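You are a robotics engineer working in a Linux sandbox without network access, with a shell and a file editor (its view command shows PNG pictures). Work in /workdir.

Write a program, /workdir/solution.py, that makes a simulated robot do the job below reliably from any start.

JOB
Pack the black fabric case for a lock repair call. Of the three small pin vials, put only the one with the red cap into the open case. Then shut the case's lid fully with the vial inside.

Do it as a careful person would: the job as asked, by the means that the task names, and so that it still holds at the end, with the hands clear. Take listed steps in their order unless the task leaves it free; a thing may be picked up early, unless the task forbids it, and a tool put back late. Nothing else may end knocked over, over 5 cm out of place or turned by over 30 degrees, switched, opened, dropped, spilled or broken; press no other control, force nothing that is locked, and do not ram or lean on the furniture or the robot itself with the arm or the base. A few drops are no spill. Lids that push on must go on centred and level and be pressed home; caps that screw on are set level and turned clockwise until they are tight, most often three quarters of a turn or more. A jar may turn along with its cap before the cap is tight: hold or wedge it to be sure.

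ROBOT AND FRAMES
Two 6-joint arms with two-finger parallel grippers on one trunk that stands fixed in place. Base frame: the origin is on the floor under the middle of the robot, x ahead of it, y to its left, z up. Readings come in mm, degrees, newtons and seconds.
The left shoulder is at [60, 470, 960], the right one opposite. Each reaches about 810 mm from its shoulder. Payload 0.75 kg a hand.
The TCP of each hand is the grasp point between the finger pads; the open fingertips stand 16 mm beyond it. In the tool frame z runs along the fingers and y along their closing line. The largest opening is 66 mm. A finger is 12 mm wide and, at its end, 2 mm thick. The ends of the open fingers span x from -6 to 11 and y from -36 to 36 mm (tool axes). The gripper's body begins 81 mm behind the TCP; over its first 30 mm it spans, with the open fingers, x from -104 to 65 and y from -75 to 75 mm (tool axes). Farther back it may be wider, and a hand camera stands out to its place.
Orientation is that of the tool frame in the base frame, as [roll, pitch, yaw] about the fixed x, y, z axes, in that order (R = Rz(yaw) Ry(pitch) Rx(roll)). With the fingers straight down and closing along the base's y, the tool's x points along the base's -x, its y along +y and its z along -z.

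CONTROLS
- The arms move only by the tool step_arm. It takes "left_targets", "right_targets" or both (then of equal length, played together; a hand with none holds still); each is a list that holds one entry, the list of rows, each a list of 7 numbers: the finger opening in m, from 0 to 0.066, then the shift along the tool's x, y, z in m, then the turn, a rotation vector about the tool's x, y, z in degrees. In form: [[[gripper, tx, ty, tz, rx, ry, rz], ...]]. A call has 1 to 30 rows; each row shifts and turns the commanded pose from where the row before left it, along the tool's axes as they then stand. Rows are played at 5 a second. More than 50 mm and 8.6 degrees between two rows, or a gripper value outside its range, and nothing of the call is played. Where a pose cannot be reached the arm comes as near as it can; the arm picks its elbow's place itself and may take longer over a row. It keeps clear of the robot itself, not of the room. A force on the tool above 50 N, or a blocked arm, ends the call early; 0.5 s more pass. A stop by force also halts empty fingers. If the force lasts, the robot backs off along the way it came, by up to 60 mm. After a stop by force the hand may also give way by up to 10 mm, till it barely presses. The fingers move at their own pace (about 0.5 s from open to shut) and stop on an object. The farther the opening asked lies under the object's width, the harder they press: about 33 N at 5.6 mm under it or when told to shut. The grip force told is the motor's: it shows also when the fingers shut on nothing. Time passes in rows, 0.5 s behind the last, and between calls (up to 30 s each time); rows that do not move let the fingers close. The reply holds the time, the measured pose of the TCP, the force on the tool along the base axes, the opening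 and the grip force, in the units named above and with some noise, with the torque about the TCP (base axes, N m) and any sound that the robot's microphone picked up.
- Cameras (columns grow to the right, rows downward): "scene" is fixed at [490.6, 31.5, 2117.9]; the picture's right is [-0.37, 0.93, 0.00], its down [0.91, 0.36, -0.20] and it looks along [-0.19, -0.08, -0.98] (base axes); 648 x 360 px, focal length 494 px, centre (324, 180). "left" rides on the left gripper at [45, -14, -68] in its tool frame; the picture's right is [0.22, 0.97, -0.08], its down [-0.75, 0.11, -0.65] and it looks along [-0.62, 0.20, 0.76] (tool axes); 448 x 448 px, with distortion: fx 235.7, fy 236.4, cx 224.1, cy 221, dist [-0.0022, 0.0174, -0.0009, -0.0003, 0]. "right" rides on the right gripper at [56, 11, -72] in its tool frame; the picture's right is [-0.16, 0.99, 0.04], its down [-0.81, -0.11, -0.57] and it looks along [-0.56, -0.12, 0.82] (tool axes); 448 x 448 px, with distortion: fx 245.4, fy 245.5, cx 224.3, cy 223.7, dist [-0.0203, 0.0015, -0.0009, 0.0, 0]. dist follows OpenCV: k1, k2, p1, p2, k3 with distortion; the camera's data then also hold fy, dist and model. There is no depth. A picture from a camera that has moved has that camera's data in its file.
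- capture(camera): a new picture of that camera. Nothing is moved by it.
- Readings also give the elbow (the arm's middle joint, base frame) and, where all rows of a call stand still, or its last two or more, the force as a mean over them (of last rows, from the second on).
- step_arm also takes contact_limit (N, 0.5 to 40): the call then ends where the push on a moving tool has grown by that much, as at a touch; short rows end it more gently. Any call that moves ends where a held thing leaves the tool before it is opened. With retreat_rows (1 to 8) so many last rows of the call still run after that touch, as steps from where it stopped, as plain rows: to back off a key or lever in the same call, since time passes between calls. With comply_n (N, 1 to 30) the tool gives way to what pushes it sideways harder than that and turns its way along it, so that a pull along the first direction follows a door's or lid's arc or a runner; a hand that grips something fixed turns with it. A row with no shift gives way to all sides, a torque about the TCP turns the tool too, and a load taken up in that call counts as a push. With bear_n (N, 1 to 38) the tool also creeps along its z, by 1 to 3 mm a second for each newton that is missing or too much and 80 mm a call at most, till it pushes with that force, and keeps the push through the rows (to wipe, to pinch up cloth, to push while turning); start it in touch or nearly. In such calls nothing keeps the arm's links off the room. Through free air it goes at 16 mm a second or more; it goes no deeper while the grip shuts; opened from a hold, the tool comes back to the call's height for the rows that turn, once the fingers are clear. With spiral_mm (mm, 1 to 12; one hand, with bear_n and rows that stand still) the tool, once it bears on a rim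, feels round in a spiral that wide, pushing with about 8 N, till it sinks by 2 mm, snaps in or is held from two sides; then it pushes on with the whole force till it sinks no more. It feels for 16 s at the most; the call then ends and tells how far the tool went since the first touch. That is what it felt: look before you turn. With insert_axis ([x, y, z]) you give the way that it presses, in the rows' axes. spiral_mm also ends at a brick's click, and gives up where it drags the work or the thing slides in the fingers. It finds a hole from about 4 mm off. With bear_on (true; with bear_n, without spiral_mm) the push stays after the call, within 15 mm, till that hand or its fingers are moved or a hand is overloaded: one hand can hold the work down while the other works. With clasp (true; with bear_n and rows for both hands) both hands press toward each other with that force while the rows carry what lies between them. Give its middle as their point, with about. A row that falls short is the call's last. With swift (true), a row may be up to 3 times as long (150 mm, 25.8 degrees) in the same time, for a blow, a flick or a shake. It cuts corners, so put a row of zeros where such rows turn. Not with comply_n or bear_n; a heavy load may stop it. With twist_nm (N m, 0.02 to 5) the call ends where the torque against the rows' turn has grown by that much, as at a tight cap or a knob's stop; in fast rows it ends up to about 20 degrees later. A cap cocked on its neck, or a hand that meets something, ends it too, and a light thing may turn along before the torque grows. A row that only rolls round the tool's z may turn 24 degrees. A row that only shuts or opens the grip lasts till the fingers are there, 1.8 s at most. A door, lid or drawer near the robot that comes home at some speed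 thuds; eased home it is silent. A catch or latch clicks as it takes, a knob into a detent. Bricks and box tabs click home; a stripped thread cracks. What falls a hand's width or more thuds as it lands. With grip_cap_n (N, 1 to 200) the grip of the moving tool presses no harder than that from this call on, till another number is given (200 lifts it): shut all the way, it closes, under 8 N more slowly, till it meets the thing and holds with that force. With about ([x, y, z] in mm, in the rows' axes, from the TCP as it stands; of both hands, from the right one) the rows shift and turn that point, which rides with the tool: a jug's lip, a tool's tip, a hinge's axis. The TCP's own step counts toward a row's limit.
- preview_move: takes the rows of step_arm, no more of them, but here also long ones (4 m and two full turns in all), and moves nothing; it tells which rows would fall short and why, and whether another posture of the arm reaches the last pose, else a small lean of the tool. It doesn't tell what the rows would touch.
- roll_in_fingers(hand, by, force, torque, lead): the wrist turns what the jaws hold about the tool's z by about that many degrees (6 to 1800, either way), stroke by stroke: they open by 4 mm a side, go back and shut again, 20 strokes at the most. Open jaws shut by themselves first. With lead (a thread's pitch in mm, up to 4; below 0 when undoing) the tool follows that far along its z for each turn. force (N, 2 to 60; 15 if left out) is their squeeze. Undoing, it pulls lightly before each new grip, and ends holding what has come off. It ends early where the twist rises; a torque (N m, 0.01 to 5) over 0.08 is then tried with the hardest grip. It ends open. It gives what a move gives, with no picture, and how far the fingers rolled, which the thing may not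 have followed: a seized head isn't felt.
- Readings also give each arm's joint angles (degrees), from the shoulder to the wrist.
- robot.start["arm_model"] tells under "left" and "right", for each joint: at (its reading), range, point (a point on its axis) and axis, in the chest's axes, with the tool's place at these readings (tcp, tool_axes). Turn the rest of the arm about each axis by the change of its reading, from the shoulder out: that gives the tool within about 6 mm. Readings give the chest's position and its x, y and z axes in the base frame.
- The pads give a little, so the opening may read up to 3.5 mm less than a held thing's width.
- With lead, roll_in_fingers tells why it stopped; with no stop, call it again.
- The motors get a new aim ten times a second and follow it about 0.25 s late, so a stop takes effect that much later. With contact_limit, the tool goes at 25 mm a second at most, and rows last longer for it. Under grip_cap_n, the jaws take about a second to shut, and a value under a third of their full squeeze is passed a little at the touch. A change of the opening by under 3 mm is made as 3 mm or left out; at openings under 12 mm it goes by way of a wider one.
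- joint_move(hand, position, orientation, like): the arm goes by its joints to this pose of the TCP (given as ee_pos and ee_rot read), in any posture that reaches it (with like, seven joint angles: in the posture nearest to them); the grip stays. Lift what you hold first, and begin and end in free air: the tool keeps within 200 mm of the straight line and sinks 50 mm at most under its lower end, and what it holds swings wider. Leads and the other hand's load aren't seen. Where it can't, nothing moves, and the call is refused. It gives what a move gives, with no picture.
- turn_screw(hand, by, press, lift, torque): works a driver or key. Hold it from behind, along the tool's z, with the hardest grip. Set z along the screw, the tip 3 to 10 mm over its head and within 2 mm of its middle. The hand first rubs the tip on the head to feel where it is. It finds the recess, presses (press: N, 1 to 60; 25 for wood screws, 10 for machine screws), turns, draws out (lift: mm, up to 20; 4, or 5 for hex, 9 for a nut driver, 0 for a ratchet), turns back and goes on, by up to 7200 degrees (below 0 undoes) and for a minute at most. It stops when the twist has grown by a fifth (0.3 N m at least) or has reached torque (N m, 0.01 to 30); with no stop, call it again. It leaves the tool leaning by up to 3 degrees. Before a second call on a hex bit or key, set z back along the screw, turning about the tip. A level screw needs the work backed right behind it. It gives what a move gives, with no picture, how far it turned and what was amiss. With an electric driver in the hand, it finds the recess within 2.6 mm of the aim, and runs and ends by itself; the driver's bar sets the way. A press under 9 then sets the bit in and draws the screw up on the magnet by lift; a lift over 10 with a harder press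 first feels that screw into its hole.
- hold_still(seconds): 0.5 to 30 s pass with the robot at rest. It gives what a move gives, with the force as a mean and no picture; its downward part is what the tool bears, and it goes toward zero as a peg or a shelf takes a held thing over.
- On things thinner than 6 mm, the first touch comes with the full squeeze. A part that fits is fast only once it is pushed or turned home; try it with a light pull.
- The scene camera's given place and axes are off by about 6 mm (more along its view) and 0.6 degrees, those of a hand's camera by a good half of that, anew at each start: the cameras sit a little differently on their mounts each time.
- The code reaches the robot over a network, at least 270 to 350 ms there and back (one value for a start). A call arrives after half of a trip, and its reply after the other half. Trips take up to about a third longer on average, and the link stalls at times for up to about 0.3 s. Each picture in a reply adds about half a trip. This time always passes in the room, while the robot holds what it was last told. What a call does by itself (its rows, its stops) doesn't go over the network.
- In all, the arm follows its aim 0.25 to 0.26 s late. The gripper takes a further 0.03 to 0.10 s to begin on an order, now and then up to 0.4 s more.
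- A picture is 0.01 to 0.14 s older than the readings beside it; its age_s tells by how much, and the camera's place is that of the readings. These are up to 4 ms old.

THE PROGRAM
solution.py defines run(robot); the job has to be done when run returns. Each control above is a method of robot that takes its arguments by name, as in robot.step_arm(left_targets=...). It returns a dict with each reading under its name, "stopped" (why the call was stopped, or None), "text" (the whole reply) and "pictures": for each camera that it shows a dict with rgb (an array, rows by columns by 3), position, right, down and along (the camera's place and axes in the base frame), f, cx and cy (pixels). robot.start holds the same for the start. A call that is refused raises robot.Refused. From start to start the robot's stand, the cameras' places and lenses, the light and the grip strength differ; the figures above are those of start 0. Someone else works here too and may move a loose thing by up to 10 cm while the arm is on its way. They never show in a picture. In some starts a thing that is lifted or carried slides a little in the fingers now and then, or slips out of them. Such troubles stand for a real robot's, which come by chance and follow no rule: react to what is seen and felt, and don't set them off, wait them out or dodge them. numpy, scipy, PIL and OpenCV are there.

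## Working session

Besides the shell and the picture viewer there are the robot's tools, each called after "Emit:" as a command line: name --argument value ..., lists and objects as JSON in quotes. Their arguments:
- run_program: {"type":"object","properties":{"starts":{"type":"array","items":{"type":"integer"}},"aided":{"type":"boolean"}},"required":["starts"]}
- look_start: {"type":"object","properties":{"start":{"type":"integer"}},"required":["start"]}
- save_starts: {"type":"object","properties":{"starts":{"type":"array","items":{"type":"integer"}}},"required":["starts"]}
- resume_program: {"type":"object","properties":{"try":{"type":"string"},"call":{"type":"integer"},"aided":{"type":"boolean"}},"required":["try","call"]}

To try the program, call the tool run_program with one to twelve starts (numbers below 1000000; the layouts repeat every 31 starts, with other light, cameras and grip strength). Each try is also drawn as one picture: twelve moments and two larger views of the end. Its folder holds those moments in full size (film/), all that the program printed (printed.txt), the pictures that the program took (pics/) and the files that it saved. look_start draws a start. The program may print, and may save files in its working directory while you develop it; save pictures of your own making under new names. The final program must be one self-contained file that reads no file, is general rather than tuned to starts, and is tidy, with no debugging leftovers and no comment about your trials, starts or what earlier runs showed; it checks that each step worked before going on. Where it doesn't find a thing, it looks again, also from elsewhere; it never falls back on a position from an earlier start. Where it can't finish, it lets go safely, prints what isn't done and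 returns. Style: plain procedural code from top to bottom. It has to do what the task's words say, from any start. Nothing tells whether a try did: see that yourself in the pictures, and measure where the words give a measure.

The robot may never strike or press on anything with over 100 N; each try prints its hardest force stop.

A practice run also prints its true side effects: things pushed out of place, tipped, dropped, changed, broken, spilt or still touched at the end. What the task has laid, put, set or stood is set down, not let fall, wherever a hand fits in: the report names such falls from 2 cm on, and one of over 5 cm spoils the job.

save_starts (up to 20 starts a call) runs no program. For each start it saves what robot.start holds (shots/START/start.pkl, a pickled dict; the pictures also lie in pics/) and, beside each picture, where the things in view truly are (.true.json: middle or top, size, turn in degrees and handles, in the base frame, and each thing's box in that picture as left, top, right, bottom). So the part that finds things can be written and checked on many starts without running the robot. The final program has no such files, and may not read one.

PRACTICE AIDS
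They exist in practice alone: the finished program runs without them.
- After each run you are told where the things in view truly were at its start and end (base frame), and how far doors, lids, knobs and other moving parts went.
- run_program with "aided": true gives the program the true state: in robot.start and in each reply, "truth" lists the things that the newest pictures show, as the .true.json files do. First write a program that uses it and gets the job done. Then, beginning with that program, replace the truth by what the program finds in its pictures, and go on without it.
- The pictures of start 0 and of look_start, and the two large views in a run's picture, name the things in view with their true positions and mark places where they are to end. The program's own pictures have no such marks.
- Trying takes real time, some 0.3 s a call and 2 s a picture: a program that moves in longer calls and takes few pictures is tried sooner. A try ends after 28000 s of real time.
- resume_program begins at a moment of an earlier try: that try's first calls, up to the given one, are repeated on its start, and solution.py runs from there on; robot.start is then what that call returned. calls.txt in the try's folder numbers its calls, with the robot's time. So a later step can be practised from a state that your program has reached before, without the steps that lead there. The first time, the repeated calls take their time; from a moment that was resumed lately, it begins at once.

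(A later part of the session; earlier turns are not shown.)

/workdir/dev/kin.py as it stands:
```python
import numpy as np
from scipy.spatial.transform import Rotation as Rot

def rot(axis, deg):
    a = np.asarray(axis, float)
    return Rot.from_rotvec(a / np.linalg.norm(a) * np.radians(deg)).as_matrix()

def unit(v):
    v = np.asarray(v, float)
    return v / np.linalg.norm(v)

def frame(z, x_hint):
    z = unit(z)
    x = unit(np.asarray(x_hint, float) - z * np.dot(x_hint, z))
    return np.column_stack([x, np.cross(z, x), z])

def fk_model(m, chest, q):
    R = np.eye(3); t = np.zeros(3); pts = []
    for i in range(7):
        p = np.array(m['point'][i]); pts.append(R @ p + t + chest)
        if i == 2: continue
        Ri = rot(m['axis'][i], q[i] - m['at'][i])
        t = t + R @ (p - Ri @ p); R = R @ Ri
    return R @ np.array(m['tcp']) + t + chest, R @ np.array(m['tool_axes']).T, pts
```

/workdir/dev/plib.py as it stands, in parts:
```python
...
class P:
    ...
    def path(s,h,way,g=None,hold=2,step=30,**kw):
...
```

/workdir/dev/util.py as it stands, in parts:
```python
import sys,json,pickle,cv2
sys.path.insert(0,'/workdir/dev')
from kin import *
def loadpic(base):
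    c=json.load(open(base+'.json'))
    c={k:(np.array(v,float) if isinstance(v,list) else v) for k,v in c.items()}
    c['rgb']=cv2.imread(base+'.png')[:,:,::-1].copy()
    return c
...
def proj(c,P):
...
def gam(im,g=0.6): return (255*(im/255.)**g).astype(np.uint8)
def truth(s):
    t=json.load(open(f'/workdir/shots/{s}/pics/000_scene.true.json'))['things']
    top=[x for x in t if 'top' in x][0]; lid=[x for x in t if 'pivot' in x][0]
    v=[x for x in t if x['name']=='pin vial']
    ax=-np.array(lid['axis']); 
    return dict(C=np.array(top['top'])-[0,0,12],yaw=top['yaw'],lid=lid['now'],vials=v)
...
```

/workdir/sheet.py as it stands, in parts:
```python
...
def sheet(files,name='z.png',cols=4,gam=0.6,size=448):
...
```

```bash
cd /workdir; cat dev/feas.py; cat dev/probe4.py; cat sheet.py; cat shots/0/pics/*scene*.true.json | head -150
```

```text
import sys,json,pickle,itertools
sys.path.insert(0,'dev')
from kin import *
def box(x,y,z,n=4): return np.array(list(itertools.product(np.linspace(*x,n),np.linspace(*y,n),np.linspace(*z,n))))
def hand_pts(w):
    P=[]
    for s in (-1,1):
        for t in np.linspace(0,1,7):
            z=16-t*90
            for x in (-6-t*14,6+t*14):
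                for y in (w/2,w/2+3+t*38): P.append([x,s*y,z])
    P=np.array(P)
    return np.vstack([P,box((-25,25),(-66,66),(-111,-81),5),box((-104,-60),(-22,22),(-125,-85),3),box((38,65),(-28,28),(-85,-58),3),box((-35,30),(-28,28),(-230,-111),4)])
def sd_rbox(q,hx,hy,r,z0,z1):
    dx=np.abs(q[...,0])-hx+r; dy=np.abs(q[...,1])-hy+r
    d=np.hypot(np.maximum(dx,0),np.maximum(dy,0))+np.minimum(np.maximum(dx,dy),0)-r
    dz=np.abs(q[...,2]-(z0+z1)/2)-(z1-z0)/2
    return d,dz
def comb(d,dz): return np.hypot(np.maximum(d,0),np.maximum(dz,0))+np.minimum(np.maximum(d,dz),0)
def clear(q,ang):
    # q in case frame, z from table
    d,dz=sd_rbox(q,140,98,35,0,42)
    wall=comb(np.abs(d+5)-5,dz)
    a=np.radians(ang); u=np.array([0,-np.cos(a),np.sin(a)]); n=np.array([0,np.sin(a),np.cos(a)])
    r=q-np.array([0,98,43]); l=np.stack([r[...,0],r@u-98,r@n],-1)
    lid=comb(*sd_rbox(l,140,98,35,0,52))
    return wall,lid
def ik(sh,side,p,R):
    W=p-R[:,2]*200-sh
    q1=np.arctan2(W[1],W[0]); r=np.hypot(W[0],W[1]); D=np.hypot(r,W[2])
    if D>600: return None
    a=np.arccos((305.8**2+D*D-300**2)/(2*305.8*D)); e=np.arctan2(W[2],r)+a
    E=sh+305.8*np.array([np.cos(e)*np.cos(q1),np.cos(e)*np.sin(q1),np.sin(e)])
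    f=unit(W+sh-E); q5=np.degrees(np.arccos(f@R[:,2]))
    return E,W+sh,q5,D
if __name__=='__main__':
  H=hand_pts(34)
  for s in range(31):
    t=json.load(open(f'shots/{s}/pics/000_scene.true.json'))['things']
    top=[x for x in t if 'top' in x][0]; lid=[x for x in t if 'pivot' in x][0]
    C=np.array(top['top'])-[0,0,12]; Rc=rot([0,0,1],top['yaw'])
    best=(-99,)
    sh=np.array([60,470,960.]) if s!=18 else np.array([60,-470,960.])
    for x,y,az,tilt in itertools.product((-100,-85,-70,-50),(-40,-20,0,20,40,55),range(-60,31,15),(10,20,30,40,50,60)):
        z=rot([0,0,1],az)@rot([0,1,0],-tilt)@np.array([0,0,-1.])
        p=np.array([x,y,12+16.])
        for roll in (-60,-30,0,30,60):
            R=rot([0,0,1],az)@rot([0,1,0],-tilt)@frame([0,0,-1],[-1,0,0])@rot([0,0,1],roll)
            k=ik(sh,1,C+Rc@p,Rc@R)
            if k is None: break
            if k[2]>120 or k[3]>592: break
            Q=H@R.T+p
            w,l=clear(Q,lid['now'])
            arm=(np.linspace(k[0],k[1],10)-C)@Rc
            la=clear(arm,lid['now'])[1].min()-30
            c=min(w.min()+8,l.min(),la,Q[:,2].min()+50)
            if c>best[0]: best=(round(c,1),x,y,az,tilt,roll,'wall',round(w.min()),'lid',round(l.min()),'arm',round(la),'D',round(k[3]))
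    print(s,top['top'],top['yaw'],best,flush=True)
def run(robot):
    a=P(robot); T=robot.start['truth']
    top=[x for x in T if 'top' in x][0]; C=np.array(top['top'])-[0,0,12]; lid=[x for x in T if 'pivot' in x][0]
    Rc=rot([0,0,1],top['yaw']); A=lid['now']
    W=lambda *p: C+Rc@np.array(p,float)
    def gp(ang,x,r=120,n=26):
        t=np.radians(ang); u=np.array([0,-np.cos(t),np.sin(t)]); nn=np.array([0,np.sin(t),np.cos(t)])
        return W(*(np.array([x,98,43])+r*u+n*nn)),Rc@frame([1,0,0],-u)
    h='left' if gp(60,-320)[0][1]>0 else 'right'
    sy=1 if h=='left' else -1
    p,R=gp(A,-215)
    p0,R0=a.cmd[h]
    if top['yaw']>-20:
        mid=np.array([p[0]+20,sy*250,1250.])
        a.path(h,[(mid,rot([0,0,1],-sy*20)@rot([0,1,0],-55)@D)])
        a.path(h,[(p+[0,0,90],R),(p,R)])
    else:
        a.path(h,[(p0+[-60,0,100],rot([0,0,1],-30)@rot([0,1,0],-50)@D),(p+[0,0,60],R),(p,R)])
    a.cap(h)
    def settle(p,R):
        r=a.go(h,p,R,step=10)
        for i in range(2):
            pm,Rm=pose(r,h); pc,Rcm=a.cmd[h]
            r=a.go(h,pc+0.8*(p-pm),Rot.from_rotvec(0.8*Rot.from_matrix(R@Rm.T).as_rotvec()).as_matrix()@Rcm)
        pm,Rm=pose(r,h); print('settled',np.round(pm-p,1),r[h+'_joint angles']); return a.cmd[h][0]-p
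    d=settle(*gp(A,-175)); a.cap(h)
    p,R=gp(A,-126); r=a.go(h,p+d,R,step=8); a.cap(h); a.cap('scene')
    r=a.go(h,p+d,R,g=0.03,hold=3); a.cap(h); print('grip',r[h+'_grip_width'],r[h+'_gripper_force'])
    for angs in ((95,85,70),(60,50,40,30,22)):
        r=a.path(h,[(gp(x,-126)[0]+d,gp(x,-126)[1]) for x in angs],step=6); a.cap(h); s=a.cap('scene')
        print(angs[-1],r[h+'_grip_width'],r[h+'_wrist_force'],r['stopped'],[(x['now'],np.round(Rc.T@(np.array(x['pivot'])-W(0,98,43))).tolist()) for x in s['truth'] if 'pivot' in x])
    p,R=a.cmd[h]
    r=a.go(h,p,R,g=0.066,hold=3); r=a.go(h,p-70*R[:,2],R,step=6,hold=4); print([l for l in r['text'].split('\n') if 'heard' in l]); a.cap(h)
    a.save()
import sys,glob,cv2,numpy as np,os
def g(im,gam=0.6): return (255*(im/255.)**gam).astype(np.uint8)
def sheet(files,name='z.png',cols=4,gam=0.6,size=448):
    ims=[]
    for f in files:
        im=g(cv2.imread(f),gam)
        if im.shape[1]!=im.shape[0]:
            c=np.zeros((648,648,3),np.uint8); c[:360]=im; im=c
        im=cv2.resize(im,(size,size),interpolation=cv2.INTER_AREA if size<im.shape[0] else cv2.INTER_CUBIC)
        cv2.putText(im,os.path.basename(f)[:-4],(3,15),0,0.5,(0,255,255),1); ims.append(im)
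    while len(ims)%cols: ims.append(ims[0]*0)
    cv2.imwrite(name,np.vstack([np.hstack(ims[i:i+cols]) for i in range(0,len(ims),cols)]))
if __name__=='__main__':
    fs=sorted(sum([glob.glob(a) for a in sys.argv[1:]],[]))
    sheet(fs)
{"time_s": 0.0, "things": [{"name": "pin vial", "centre": [392.0, 142.0, 974.0], "size": [22.0, 22.0, 39.0], "yaw": -1.0, "tilt": 90, "foot_top_z": [960.0, 989.0], "box": [375, 252, 394, 267]}, {"name": "programmer case", "top": [437.0, -148.0, 976.0], "size": [230.0, 160.0], "yaw": -1.0}, {"name": "programmer case lid", "centre": [440.0, 8.0, 1090.0], "handles": [[440.0, 26.0, 1194.0]], "moves": "turns", "axis": [-1.0, 0.02, 0.0], "pivot": [439.0, -50.0, 1007.0], "now": 110.0, "shut_open": [0.0, 110.0], "box": [276, 186, 365, 325]}, {"name": "pin vial", "centre": [454.0, 231.0, 974.0], "size": [22.0, 22.0, 39.0], "yaw": -1.0, "tilt": 90, "foot_top_z": [960.0, 989.0], "box": [402, 292, 422, 308]}, {"name": "programmer case", "centre": [437.0, -148.0, 985.0], "size": [280.0, 196.0, 42.0], "yaw": -1.0, "tilt": 0, "foot_top_z": [964.0, 1006.0], "box": [198, 161, 318, 299]}, {"name": "pin vial", "centre": [512.0, 140.0, 974.0], "size": [22.0, 22.0, 39.0], "yaw": -1.0, "tilt": 90, "foot_top_z": [960.0, 989.0], "box": [355, 301, 375, 317]}]}
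```

View /workdir/start0/pics/000_scene.png

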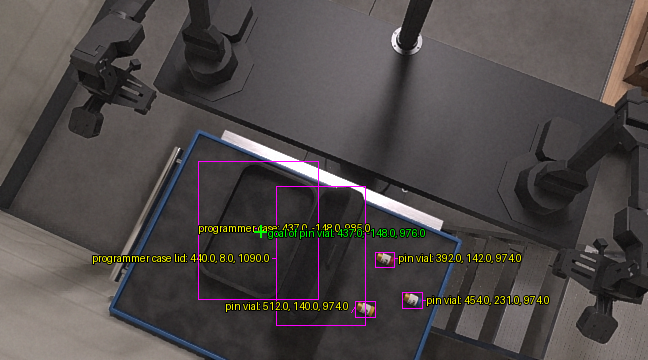

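```bash
cd /workdir; python3 - <<'E'
import sys; sys.path.insert(0,'dev')
from util import *
ims=[]
for s in range(0,16):
    c=loadpic(f'shots/{s}/pics/000_scene'); im=gam(c['rgb'],0.6)[:,:,::-1].copy()
    cv2.putText(im,str(s),(3,20),0,0.8,(0,255,255),2)
    ims.append(cv2.resize(im,(486,270),interpolation=cv2.INTER_AREA))
cv2.imwrite('z.png',np.vstack([np.hstack(ims[i:i+4]) for i in range(0,16,4)]))
E
```

```text
(no output)
```

View /workdir/z.png

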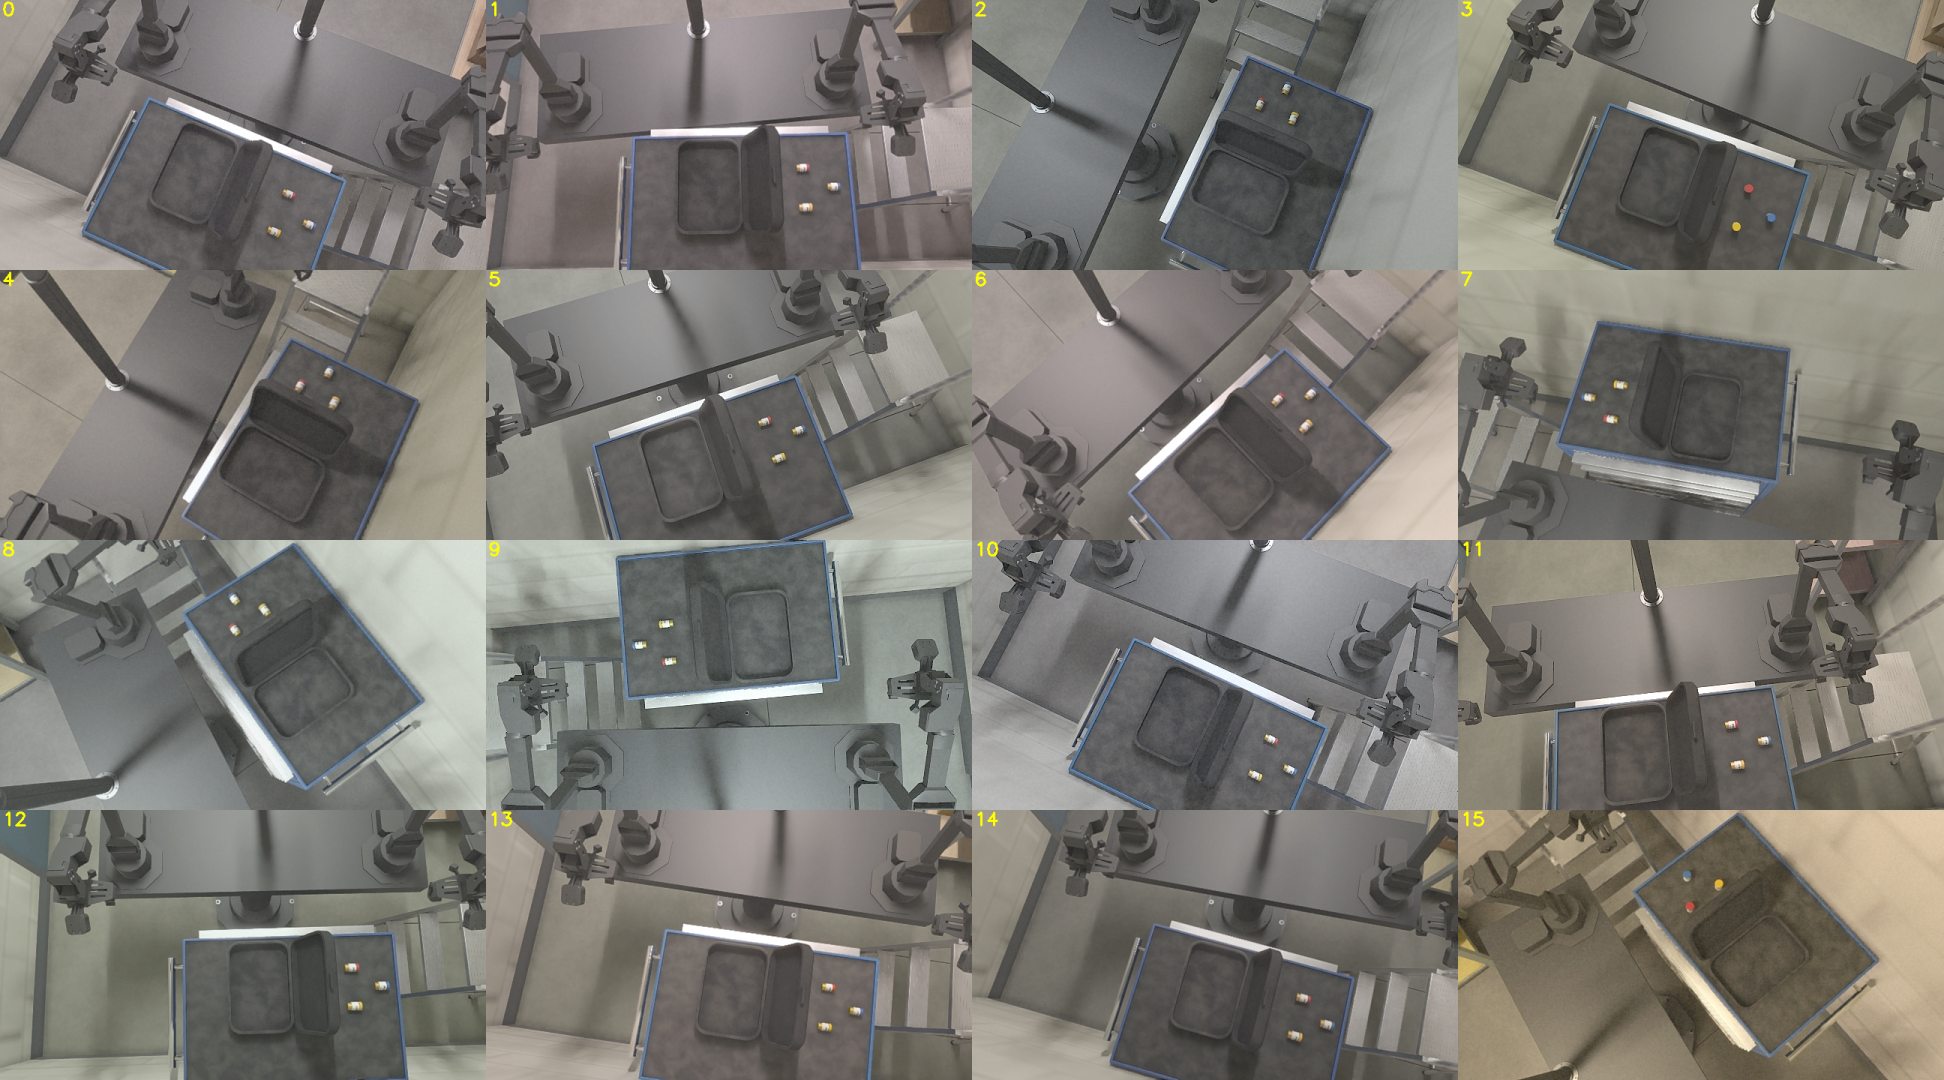

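```bash
cd /workdir; python3 - <<'E'
import sys; sys.path.insert(0,'dev')
from util import *
for s in range(40):
    T=truth(s); Rc=rot([0,0,1],T['yaw'])
    c=loadpic(f'shots/{s}/pics/000_scene')
    print(s,T['C'],T['yaw'],T['lid'],[(np.round(Rc.T@(np.array(v['centre'])-T['C'])).astype(int).tolist(),v['size'][1:],v['yaw']-T['yaw'],v['tilt']) for v in T['vials']][:1],np.round(c['position']),round(c['f']))
S=pickle.load(open('shots/0/start.pkl','rb'))
print(S.keys()); print(S['arm_model'])
E
```

```text
0 [ 437. -148.  964.] -1.0 110.0 [([-50, 289, 10], [22.0, 39.0], 0.0, 90)] [ 491.   32. 2118.] 494
1 [409.  -2. 968.] -4.0 110.0 [([-49, 290, 10], [22.0, 39.0], 0.0, 90)] [ 532.   53. 2107.] 494
2 [580. -51. 955.] -3.0 101.6 [([-49, 292, 11], [23.0, 43.0], 0.0, 90)] [ 534. -171. 2147.] 494
3 [482. -98. 958.] 3.0 110.0 [([-50, 270, 19], [24.0, 38.0], 0.0, 0)] [ 482.   44. 2127.] 494
4 [ 435. -114.  969.] -6.0 104.1 [([-50, 289, 11], [23.0, 41.0], 0.0, 90)] [ 444. -326. 2079.] 494
5 [ 503. -102.  969.] 1.0 105.6 [([-52, 290, 10], [22.0, 40.0], 0.0, 90)] [ 602.   26. 2126.] 494
6 [ 506. -135.  952.] -2.0 110.0 [([-49, 291, 10], [23.0, 44.0], 0.0, 90)] [ 530. -196. 2106.] 494
7 [425.  -9. 964.] 4.0 105.9 [([-50, 292, 10], [23.0, 43.0], 0.0, 90)] [  20.  -93. 2069.] 494
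8 [484. -54. 961.] 6.0 110.0 [([-52, 289, 11], [24.0, 40.0], 0.0, 90)] [ 233. -158. 2110.] 494
9 [ 473. -108.  965.] 4.0 110.0 [([-49, 292, 11], [22.0, 44.0], 0.0, 90)] [ 288.  -12. 2136.] 494
10 [490. -23. 962.] -3.0 104.8 [([-50, 290, 10], [21.0, 41.0], 0.0, 90)] [ 448.   89. 2134.] 494
11 [398. -78. 950.] 0.0 110.0 [([-48, 290, 11], [23.0, 39.0], 0.0, 90)] [ 582.   88. 2064.] 494
12 [529. -31. 960.] 1.0 110.0 [([-48, 292, 12], [25.0, 44.0], 0.0, 90)] [ 572.  -79. 2129.] 494
13 [528. -66. 958.] 1.0 110.0 [([-49, 290, 10], [22.0, 39.0], 0.0, 90)] [ 592.  -62. 2124.] 494
14 [ 550. -104.  953.] -5.0 102.7 [([-52, 292, 12], [25.0, 44.0], 0.0, 90)] [ 627.  -75. 2141.] 494
15 [506. -42. 956.] 6.0 110.0 [([-53, 270, 21], [25.0, 41.0], 0.0, 0)] [ 253. -128. 2120.] 494
16 [ 407. -109.  962.] -5.0 110.0 [([-48, 289, 10], [22.0, 38.0], 0.0, 90)] [  50.   76. 2084.] 494
17 [454. -87. 964.] 5.0 110.0 [([-51, 291, 10], [22.0, 41.0], 0.0, 90)] [ 345.   71. 2130.] 494
18 [ 409. -689.  958.] -42.0 110.0 [([-51, 292, 11], [24.0, 43.0], 0.0, 90)] [ 320. -556. 2245.] 494
19 [437.   7. 962.] 5.0 105.9 [([-48, 291, 10], [22.0, 43.0], 0.0, 90)] [ 462.  101. 2117.] 494
20 [493. -53. 966.] -38.0 110.0 [([-49, 292, 10], [22.0, 44.0], 0.0, 90)] [ 464.  -53. 2122.] 494
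21 [473. -59. 957.] 3.0 110.0 [([-52, 290, 11], [23.0, 42.0], 0.0, 90)] [ 636.  -45. 2092.] 494
22 [441. -68. 969.] -3.0 110.0 [([-49, 292, 12], [24.0, 44.0], 0.0, 90)] [ 234.   -7. 2129.] 494
23 [ 421. -108.  963.] -6.0 110.0 [([-48, 290, 10], [22.0, 39.0], 0.0, 90)] [ 484.   -7. 2117.] 494
24 [446. -15. 954.] 2.0 110.0 [([-48, 291, 11], [23.0, 40.0], 0.0, 90)] [ 442.  146. 2103.] 494
25 [ 486. -155.  969.] -6.0 110.0 [([-52, 270, 19], [25.0, 38.0], 0.0, 0)] [ 393.   84. 2152.] 494
26 [428.   3. 952.] 5.0 110.0 [([-51, 290, 11], [22.0, 39.0], 0.0, 90)] [ 420.   96. 2110.] 494
27 [ 420. -107.  961.] -7.0 105.4 [([-51, 292, 10], [22.0, 44.0], 0.0, 90)] [ 319. -166. 2116.] 494
28 [441. -30. 963.] 1.0 110.0 [([-52, 291, 10], [22.0, 42.0], 0.0, 90)] [  37.  158. 2059.] 494
29 [ 491. -160.  951.] -6.0 110.0 [([-50, 290, 12], [25.0, 42.0], 0.0, 90)] [1.93e+02 2.00e+00 2.11e+03] 494
30 [423.   1. 961.] 5.0 110.0 [([-52, 292, 10], [22.0, 43.0], 0.0, 90)] [ 469.  100. 2112.] 494
31 [ 437. -148.  964.] -1.0 110.0 [([-50, 289, 10], [22.0, 39.0], 0.0, 90)] [ 340. -173. 2114.] 494
32 [409.  -2. 968.] -4.0 110.0 [([-49, 290, 10], [22.0, 39.0], 0.0, 90)] [ 509.   61. 2112.] 494
33 [580. -51. 955.] -3.0 101.6 [([-49, 292, 11], [23.0, 43.0], 0.0, 90)] [ 178. -166. 2098.] 494
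34 [482. -98. 958.] 3.0 110.0 [([-50, 270, 19], [24.0, 38.0], 0.0, 0)] [ 580.   40. 2111.] 494
35 [ 435. -114.  969.] -6.0 104.1 [([-50, 289, 11], [23.0, 41.0], 0.0, 90)] [ 184.  -22. 2125.] 494
36 [ 503. -102.  969.] 1.0 105.6 [([-52, 290, 10], [22.0, 40.0], 0.0, 90)] [  54. -131. 2066.] 494
37 [ 506. -135.  952.] -2.0 110.0 [([-49, 291, 10], [23.0, 44.0], 0.0, 90)] [ 195. -218. 2080.] 494
38 [425.  -9. 964.] 4.0 105.9 [([-50, 292, 10], [23.0, 43.0], 0.0, 90)] [ 316.  -73. 2126.] 494
39 [484. -54. 961.] 6.0 110.0 [([-52, 289, 11], [24.0, 40.0], 0.0, 90)] [  38.   79. 2068.] 494
dict_keys(['stopped', 'text', 'time_s', 'left_ee_pos', 'left_ee_rot', 'left_wrist_force', 'left_moment', 'left_grip_width', 'left_gripper_force', 'left_joint angles', 'left_elbow', 'right_ee_pos', 'right_ee_rot', 'right_wrist_force', 'right_moment', 'right_grip_width', 'right_gripper_force', 'right_joint angles', 'right_elbow', 'chest position', 'chest axes', 'pictures', 'arm_model'])
{'left': {'at': [-0.12, -19.3, 0.0, 90.99, 0.05, 108.78, -0.21], 'range': [[-175.0, 175.0], [-104.0, 70.0], [0.0, 0.0], [2.0, 178.0], [-175.0, 175.0], [-105.0, 126.0], [-175.0, 175.0]], 'point': [[60.0, 470.0, -48.0], [60.0, 470.0, 0.0], [60.0, 470.0, 0.0], [17.0, 469.9, 302.8], [206.9, 470.3, 365.7], [301.8, 470.5, 397.1], [301.0, 470.4, 292.3]], 'axis': [[0.0, 0.0, -1.0], [-0.0022, 1.0, 0.0], [0.0, 0.0, 0.0], [-0.0022, 1.0, 0.0], [-0.9494, -0.0021, -0.3142], [-0.0019, 1.0, -0.0009], [0.0082, 0.0009, 1.0]], 'slides': [False, False, False, False, False, False, False], 'tcp': [300.3, 470.3, 197.3], 'tool_axes': [[-1.0, 0.0009, 0.0074], [0.0009, 1.0, -0.0009], [-0.0074, -0.0009, -1.0]]}, 'right': {'at': [-0.04, -19.26, 0.0, 90.83, 0.15, 108.79, 0.02], 'range': [[-175.0, 175.0], [-104.0, 70.0], [0.0, 0.0], [2.0, 178.0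], [-175.0, 175.0], [-105.0, 126.0], [-175.0, 175.0]], 'point': [[60.0, -470.0, -48.1], [60.0, -470.0, 0.0], [60.0, -470.0, 0.0], [17.3, -470.0, 302.9], [207.0, -470.1, 366.1], [301.9, -470.2, 397.7], [301.2, -469.9, 293.0]], 'axis': [[0.0, 0.0, 1.0], [0.0007, 1.0, 0.0], [0.0, 0.0, 0.0], [0.0007, 1.0, 0.0], [0.9487, -0.0006, 0.3162], [-0.0002, 1.0, 0.0025], [-0.0063, 0.0025, -1.0]], 'slides': [False, False, False, False, False, False, False], 'tcp': [300.7, -469.7, 198.0], 'tool_axes': [[-1.0, 0.0009, 0.0055], [0.0009, 1.0, 0.0025], [-0.0055, 0.0025, -1.0]]}}
```

```bash
cd /workdir; ls runs/003_start0/pics | head -80; ls runs/004_start1/pics runs/006_start24/pics; cat runs/006_start24/printed.txt
```

```text
000_left.json
000_left.png
000_right.json
000_right.png
000_scene.json
000_scene.png
007_right.json
007_right.png
010_right.json
010_right.png
012_right.json
012_right.png
015_right.json
015_right.png
017_left.json
017_left.png
020_left.json
020_left.png
021_scene.json
021_scene.png
029_right.json
029_right.png
030_left.json
030_left.png
031_scene.json
031_scene.png
033_right.json
033_right.png
034_left.json
034_left.png
035_scene.json
035_scene.png
runs/004_start1/pics:
000_left.json
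000_left.png
000_right.json
000_right.png
000_scene.json
000_scene.png
002_left.json
002_left.png
005_left.json
005_left.png
007_left.json
007_left.png
009_left.json
009_left.png
012_left.json
012_left.png
014_left.json
014_left.png
016_left.json
016_left.png
020_left.json
020_left.png
021_scene.json
021_scene.png
024_left.json
024_left.png
027_left.json
027_left.png
031_left.json
031_left.png
034_left.json
034_left.png
038_scene.json
038_scene.png
040_scene.json
040_scene.png
042_scene.json
042_scene.png
044_scene.json
044_scene.png
046_scene.json
046_scene.png
048_scene.json
048_scene.png
050_scene.json
050_scene.png
052_scene.json
052_scene.png
054_scene.json
054_scene.png
056_scene.json
056_scene.png
058_scene.json
058_scene.png
060_scene.json
060_scene.png
061_left.json
061_left.png
063_scene.json
063_scene.png

runs/006_start24/pics:
000_left.json
000_left.png
000_right.json
000_right.png
000_scene.json
000_scene.png
004_left.json
004_left.png
009_left.json
009_left.png
011_left.json
011_left.png
012_scene.json
012_scene.png
014_left.json
014_left.png
017_left.json
017_left.png
018_scene.json
018_scene.png
021_left.json
021_left.png
022_scene.json
022_scene.png
026_left.json
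026_left.png
settled [-0.2 -2.1 -2.6] [89.0, 4.0, 0.0, 117.5, -89.5, 90.8, 141.0]
grip 29.9 0.0
70 29.9 [-0.4, 14.1, -1.8] None [(110.0, [38.0, -11.0, 0.0])]
22 29.9 [-0.6, 18.0, -0.2] None [(110.0, [38.0, -11.0, 0.0])]
[]
```

```bash
cd /workdir; python3 sheet.py 'runs/003_start0/pics/0[0-3]?_right.png' 'runs/003_start0/pics/0[1-3]?_left.png'; cp z.png z1.png; python3 sheet.py 'runs/004_start1/pics/0[0-3]?_left.png'
```

```text
(no output)
```

View /workdir/z1.png

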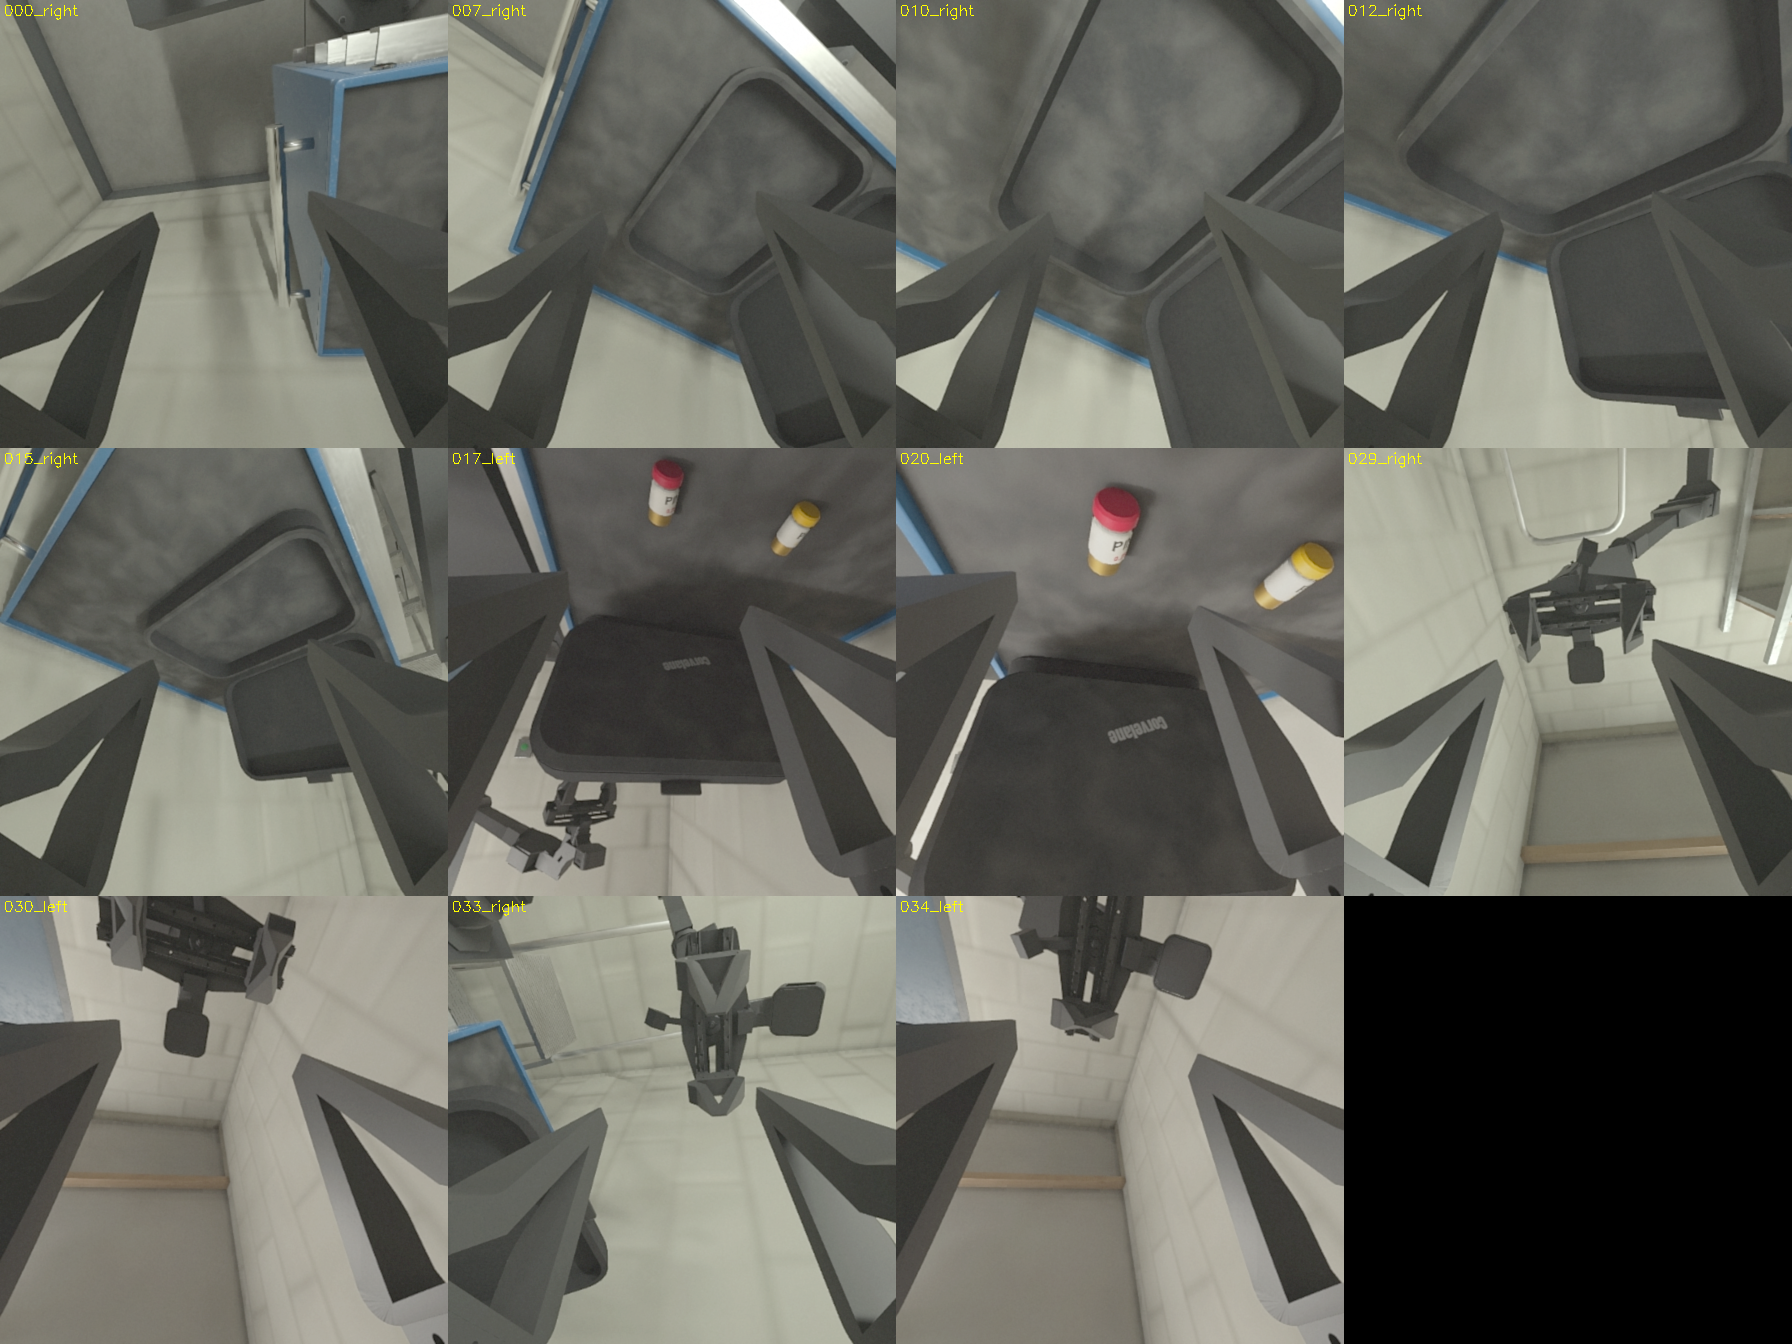

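View /workdir/z.png

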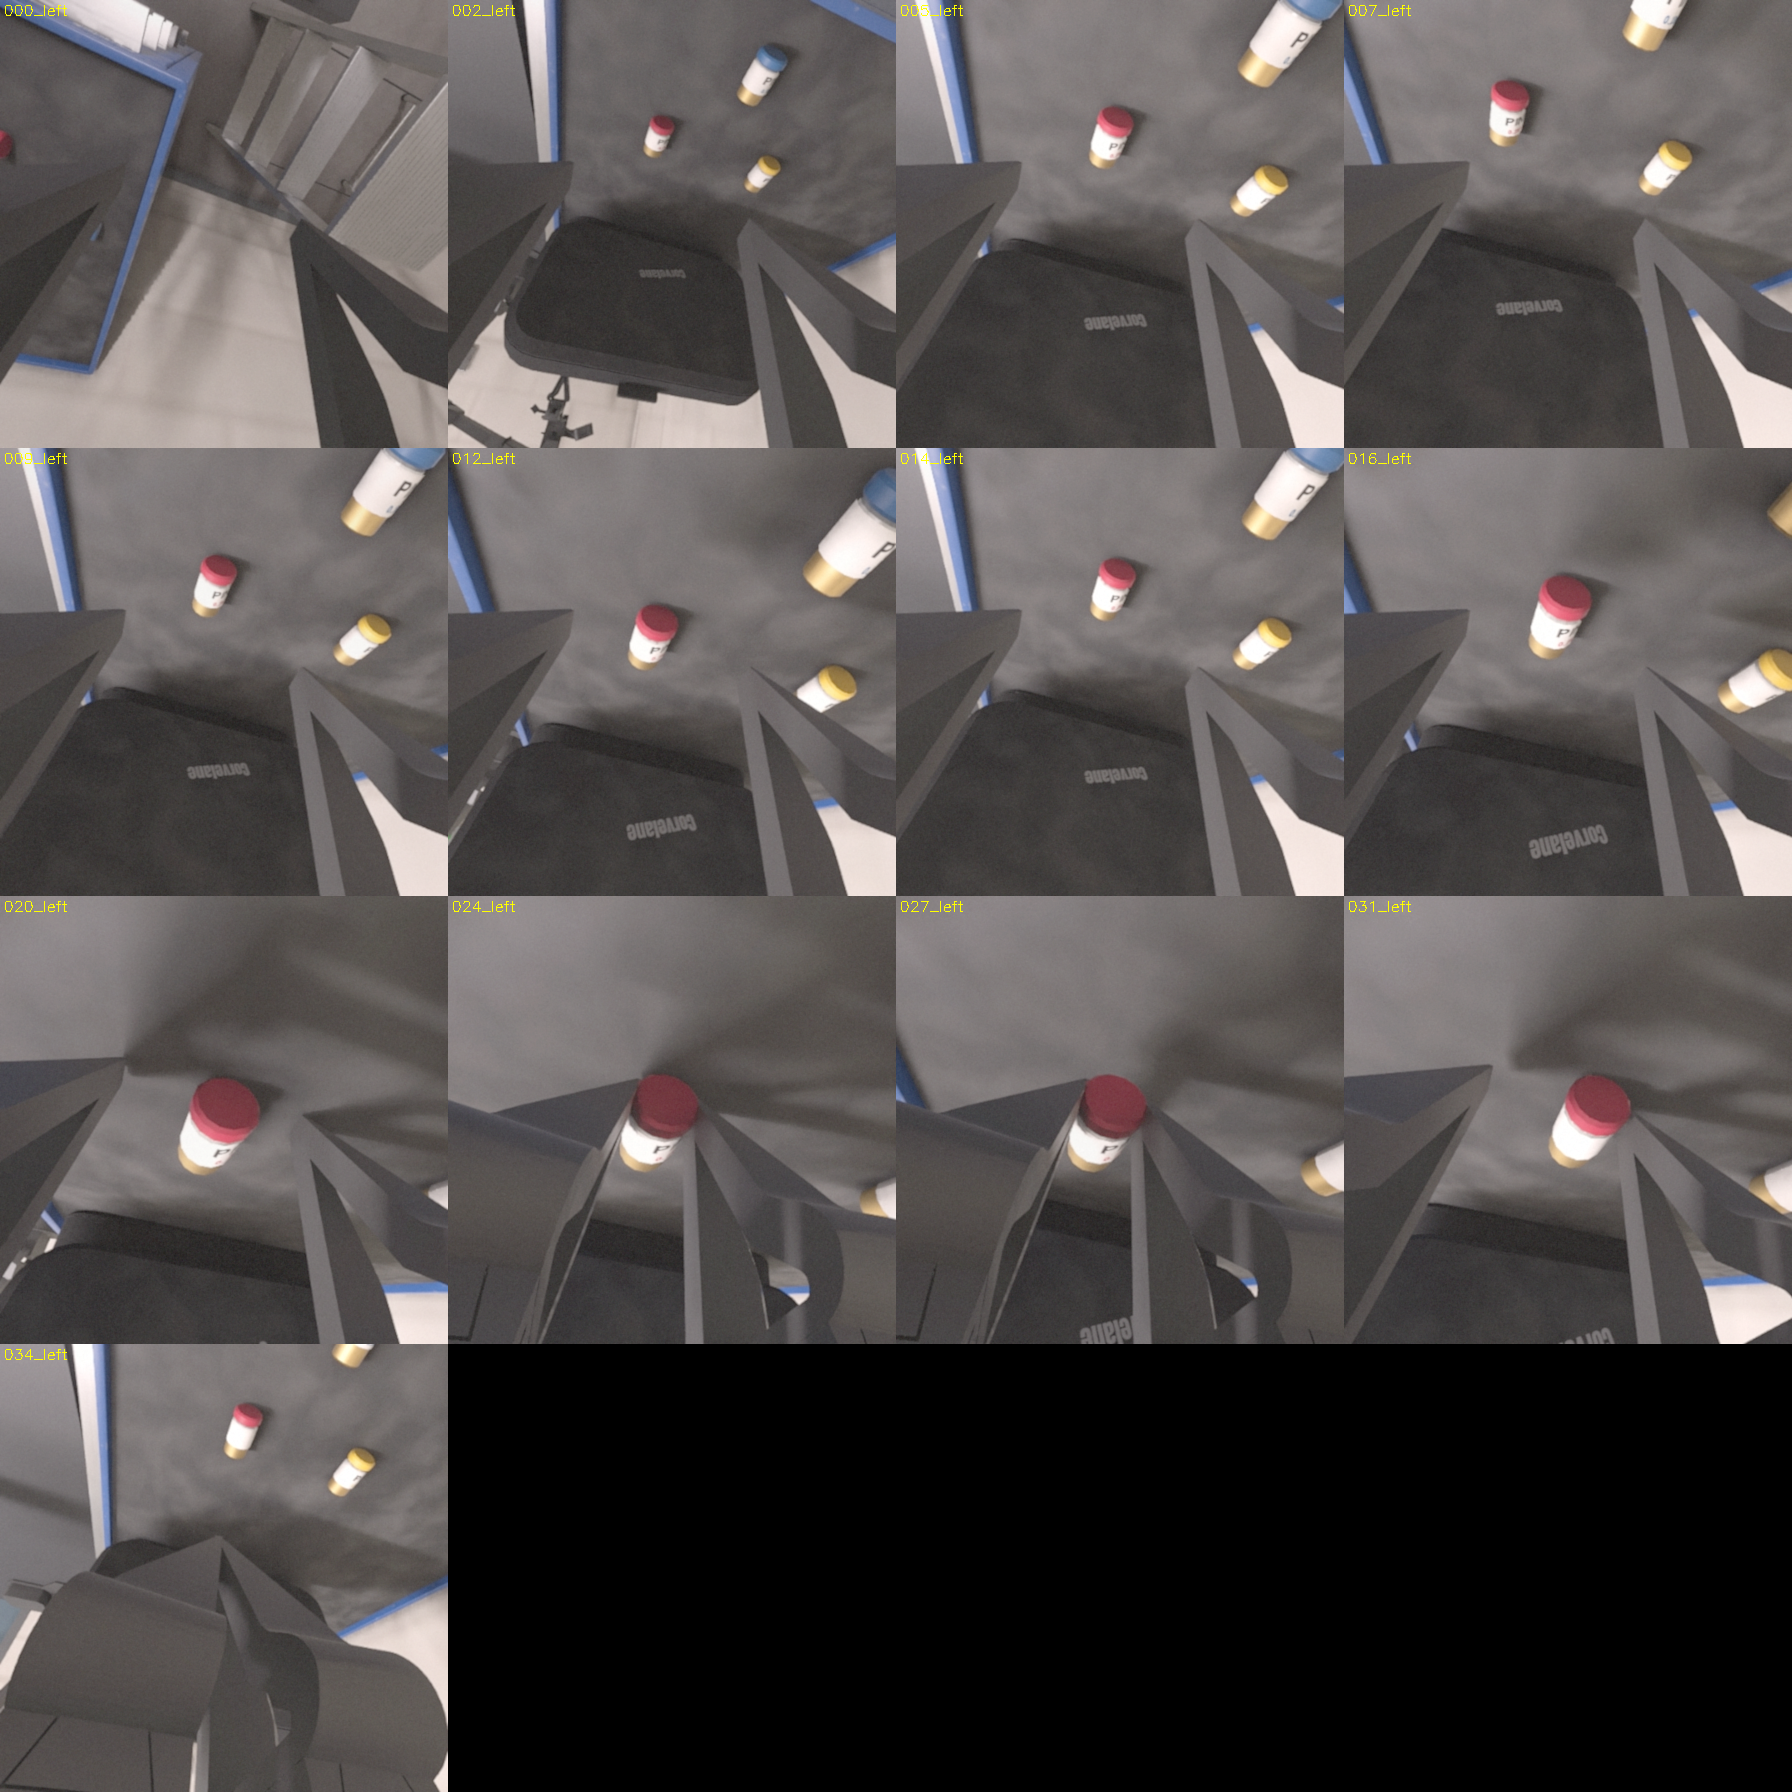

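```bash
cd /workdir; python3 - <<'E'
import glob,sheet
fs=[]
for r in ('24','29','18'):
    f=sorted(x for x in glob.glob(f'runs/006_start{r}/pics/*.png') if 'scene' not in x and '/000' not in x)
    fs+=f[:3]+f[-1:]
sheet.sheet(fs,size=400)
E
```

```text
(no output)
```

View /workdir/z.png

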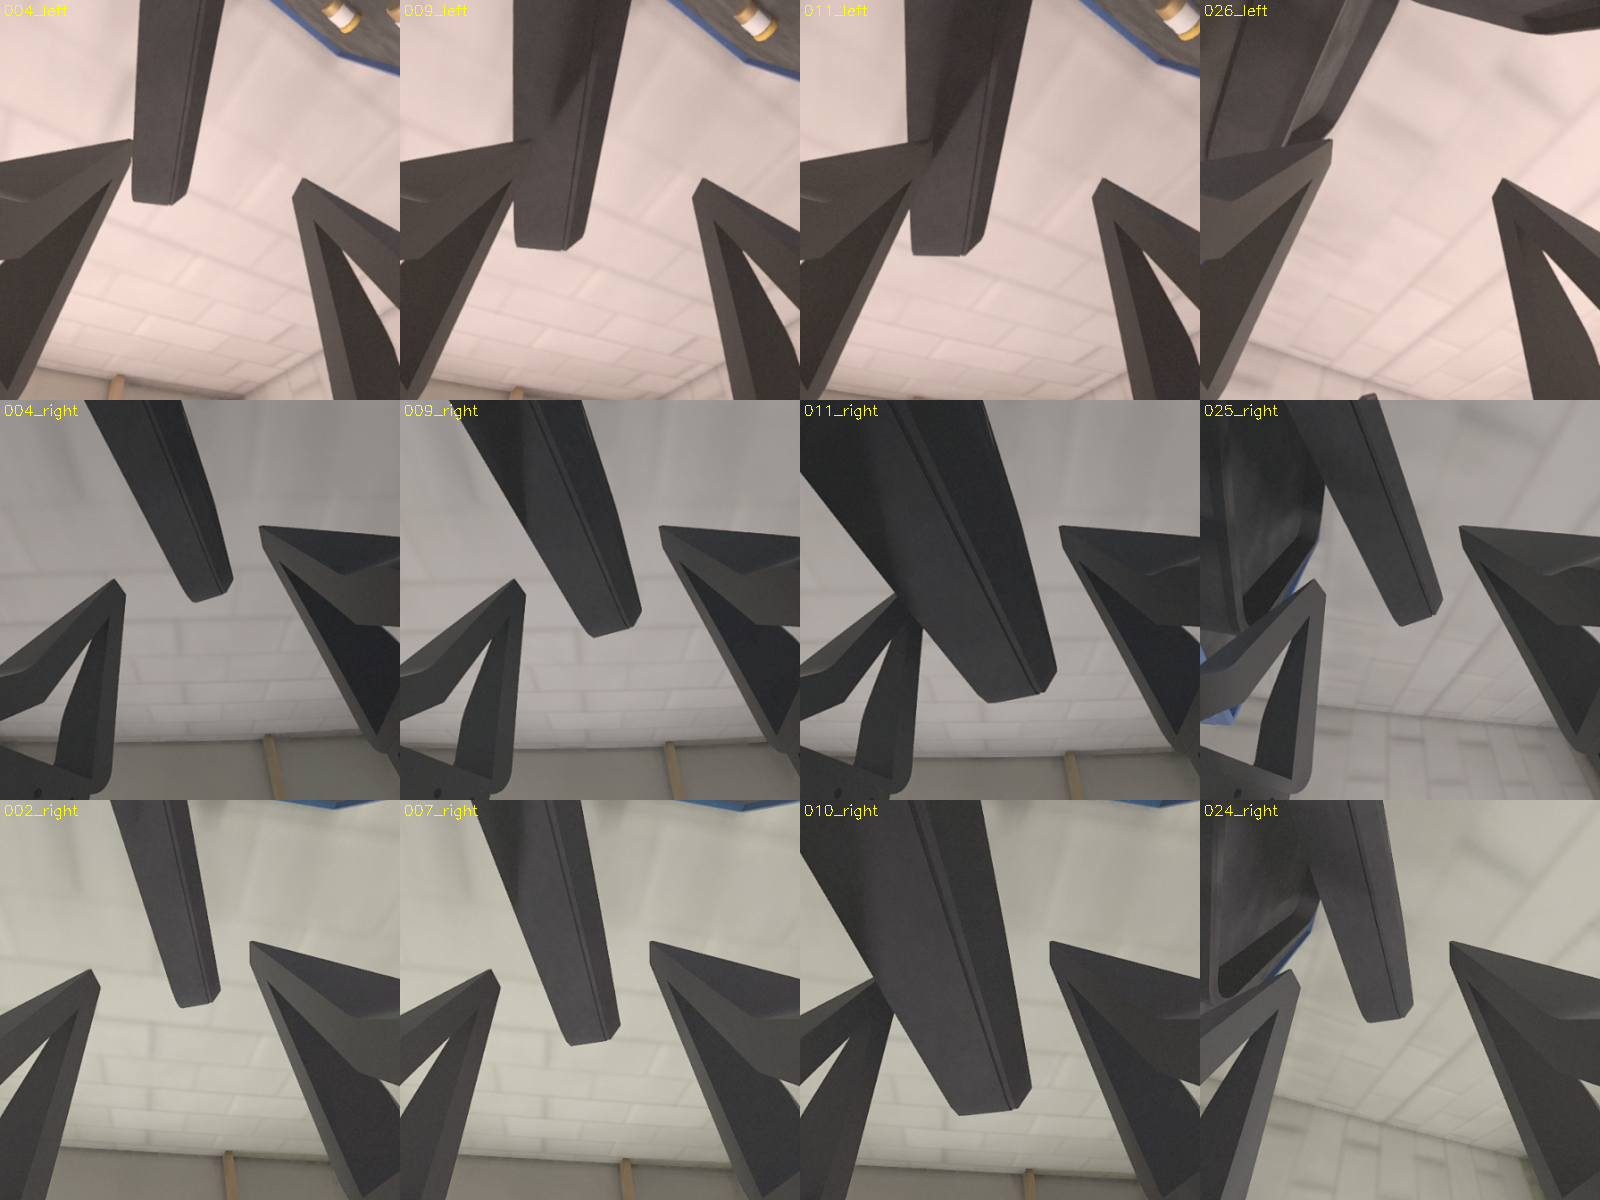

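```bash
cd /workdir; cat > dev/rect.py <<'E'
import sys; sys.path.insert(0,'/workdir/dev')
from util import *
def rect(c,C,yaw,z,x=(-220,360),y=(-290,520),mm=1.5):
    X,Y=np.meshgrid(np.arange(*x,mm),np.arange(*y,mm),indexing='ij')
    P=np.stack([X,Y,X*0+z],-1).reshape(-1,3)@rot([0,0,1],yaw).T+C
    uv=proj(c,P).reshape(X.shape+(2,)).astype(np.float32)
    return cv2.remap(c['rgb'],uv[...,0],uv[...,1],cv2.INTER_CUBIC)
if __name__=='__main__':
    ims=[]
    for s in (0,2,7,9,18,20,28,33,15):
        T=truth(s); c=loadpic(f'shots/{s}/pics/000_scene')
        im=gam(rect(c,T['C'],T['yaw'],15),0.55)[:,:,::-1].copy()
        cv2.putText(im,str(s),(3,20),0,0.8,(0,255,255),2)
        for x in range(-200,360,100): cv2.line(im,(0,int((x+220)/1.5)),(8,int((x+220)/1.5)),(0,255,255),1)
        for y in range(-200,520,100): cv2.line(im,(int((y+290)/1.5),0),(int((y+290)/1.5),8),(0,255,255),1)
        ims.append(im)
    cv2.imwrite('z.png',np.vstack([np.hstack(ims[i:i+3]) for i in range(0,9,3)]))
E
python3 dev/rect.py
```

```text
(no output)
```

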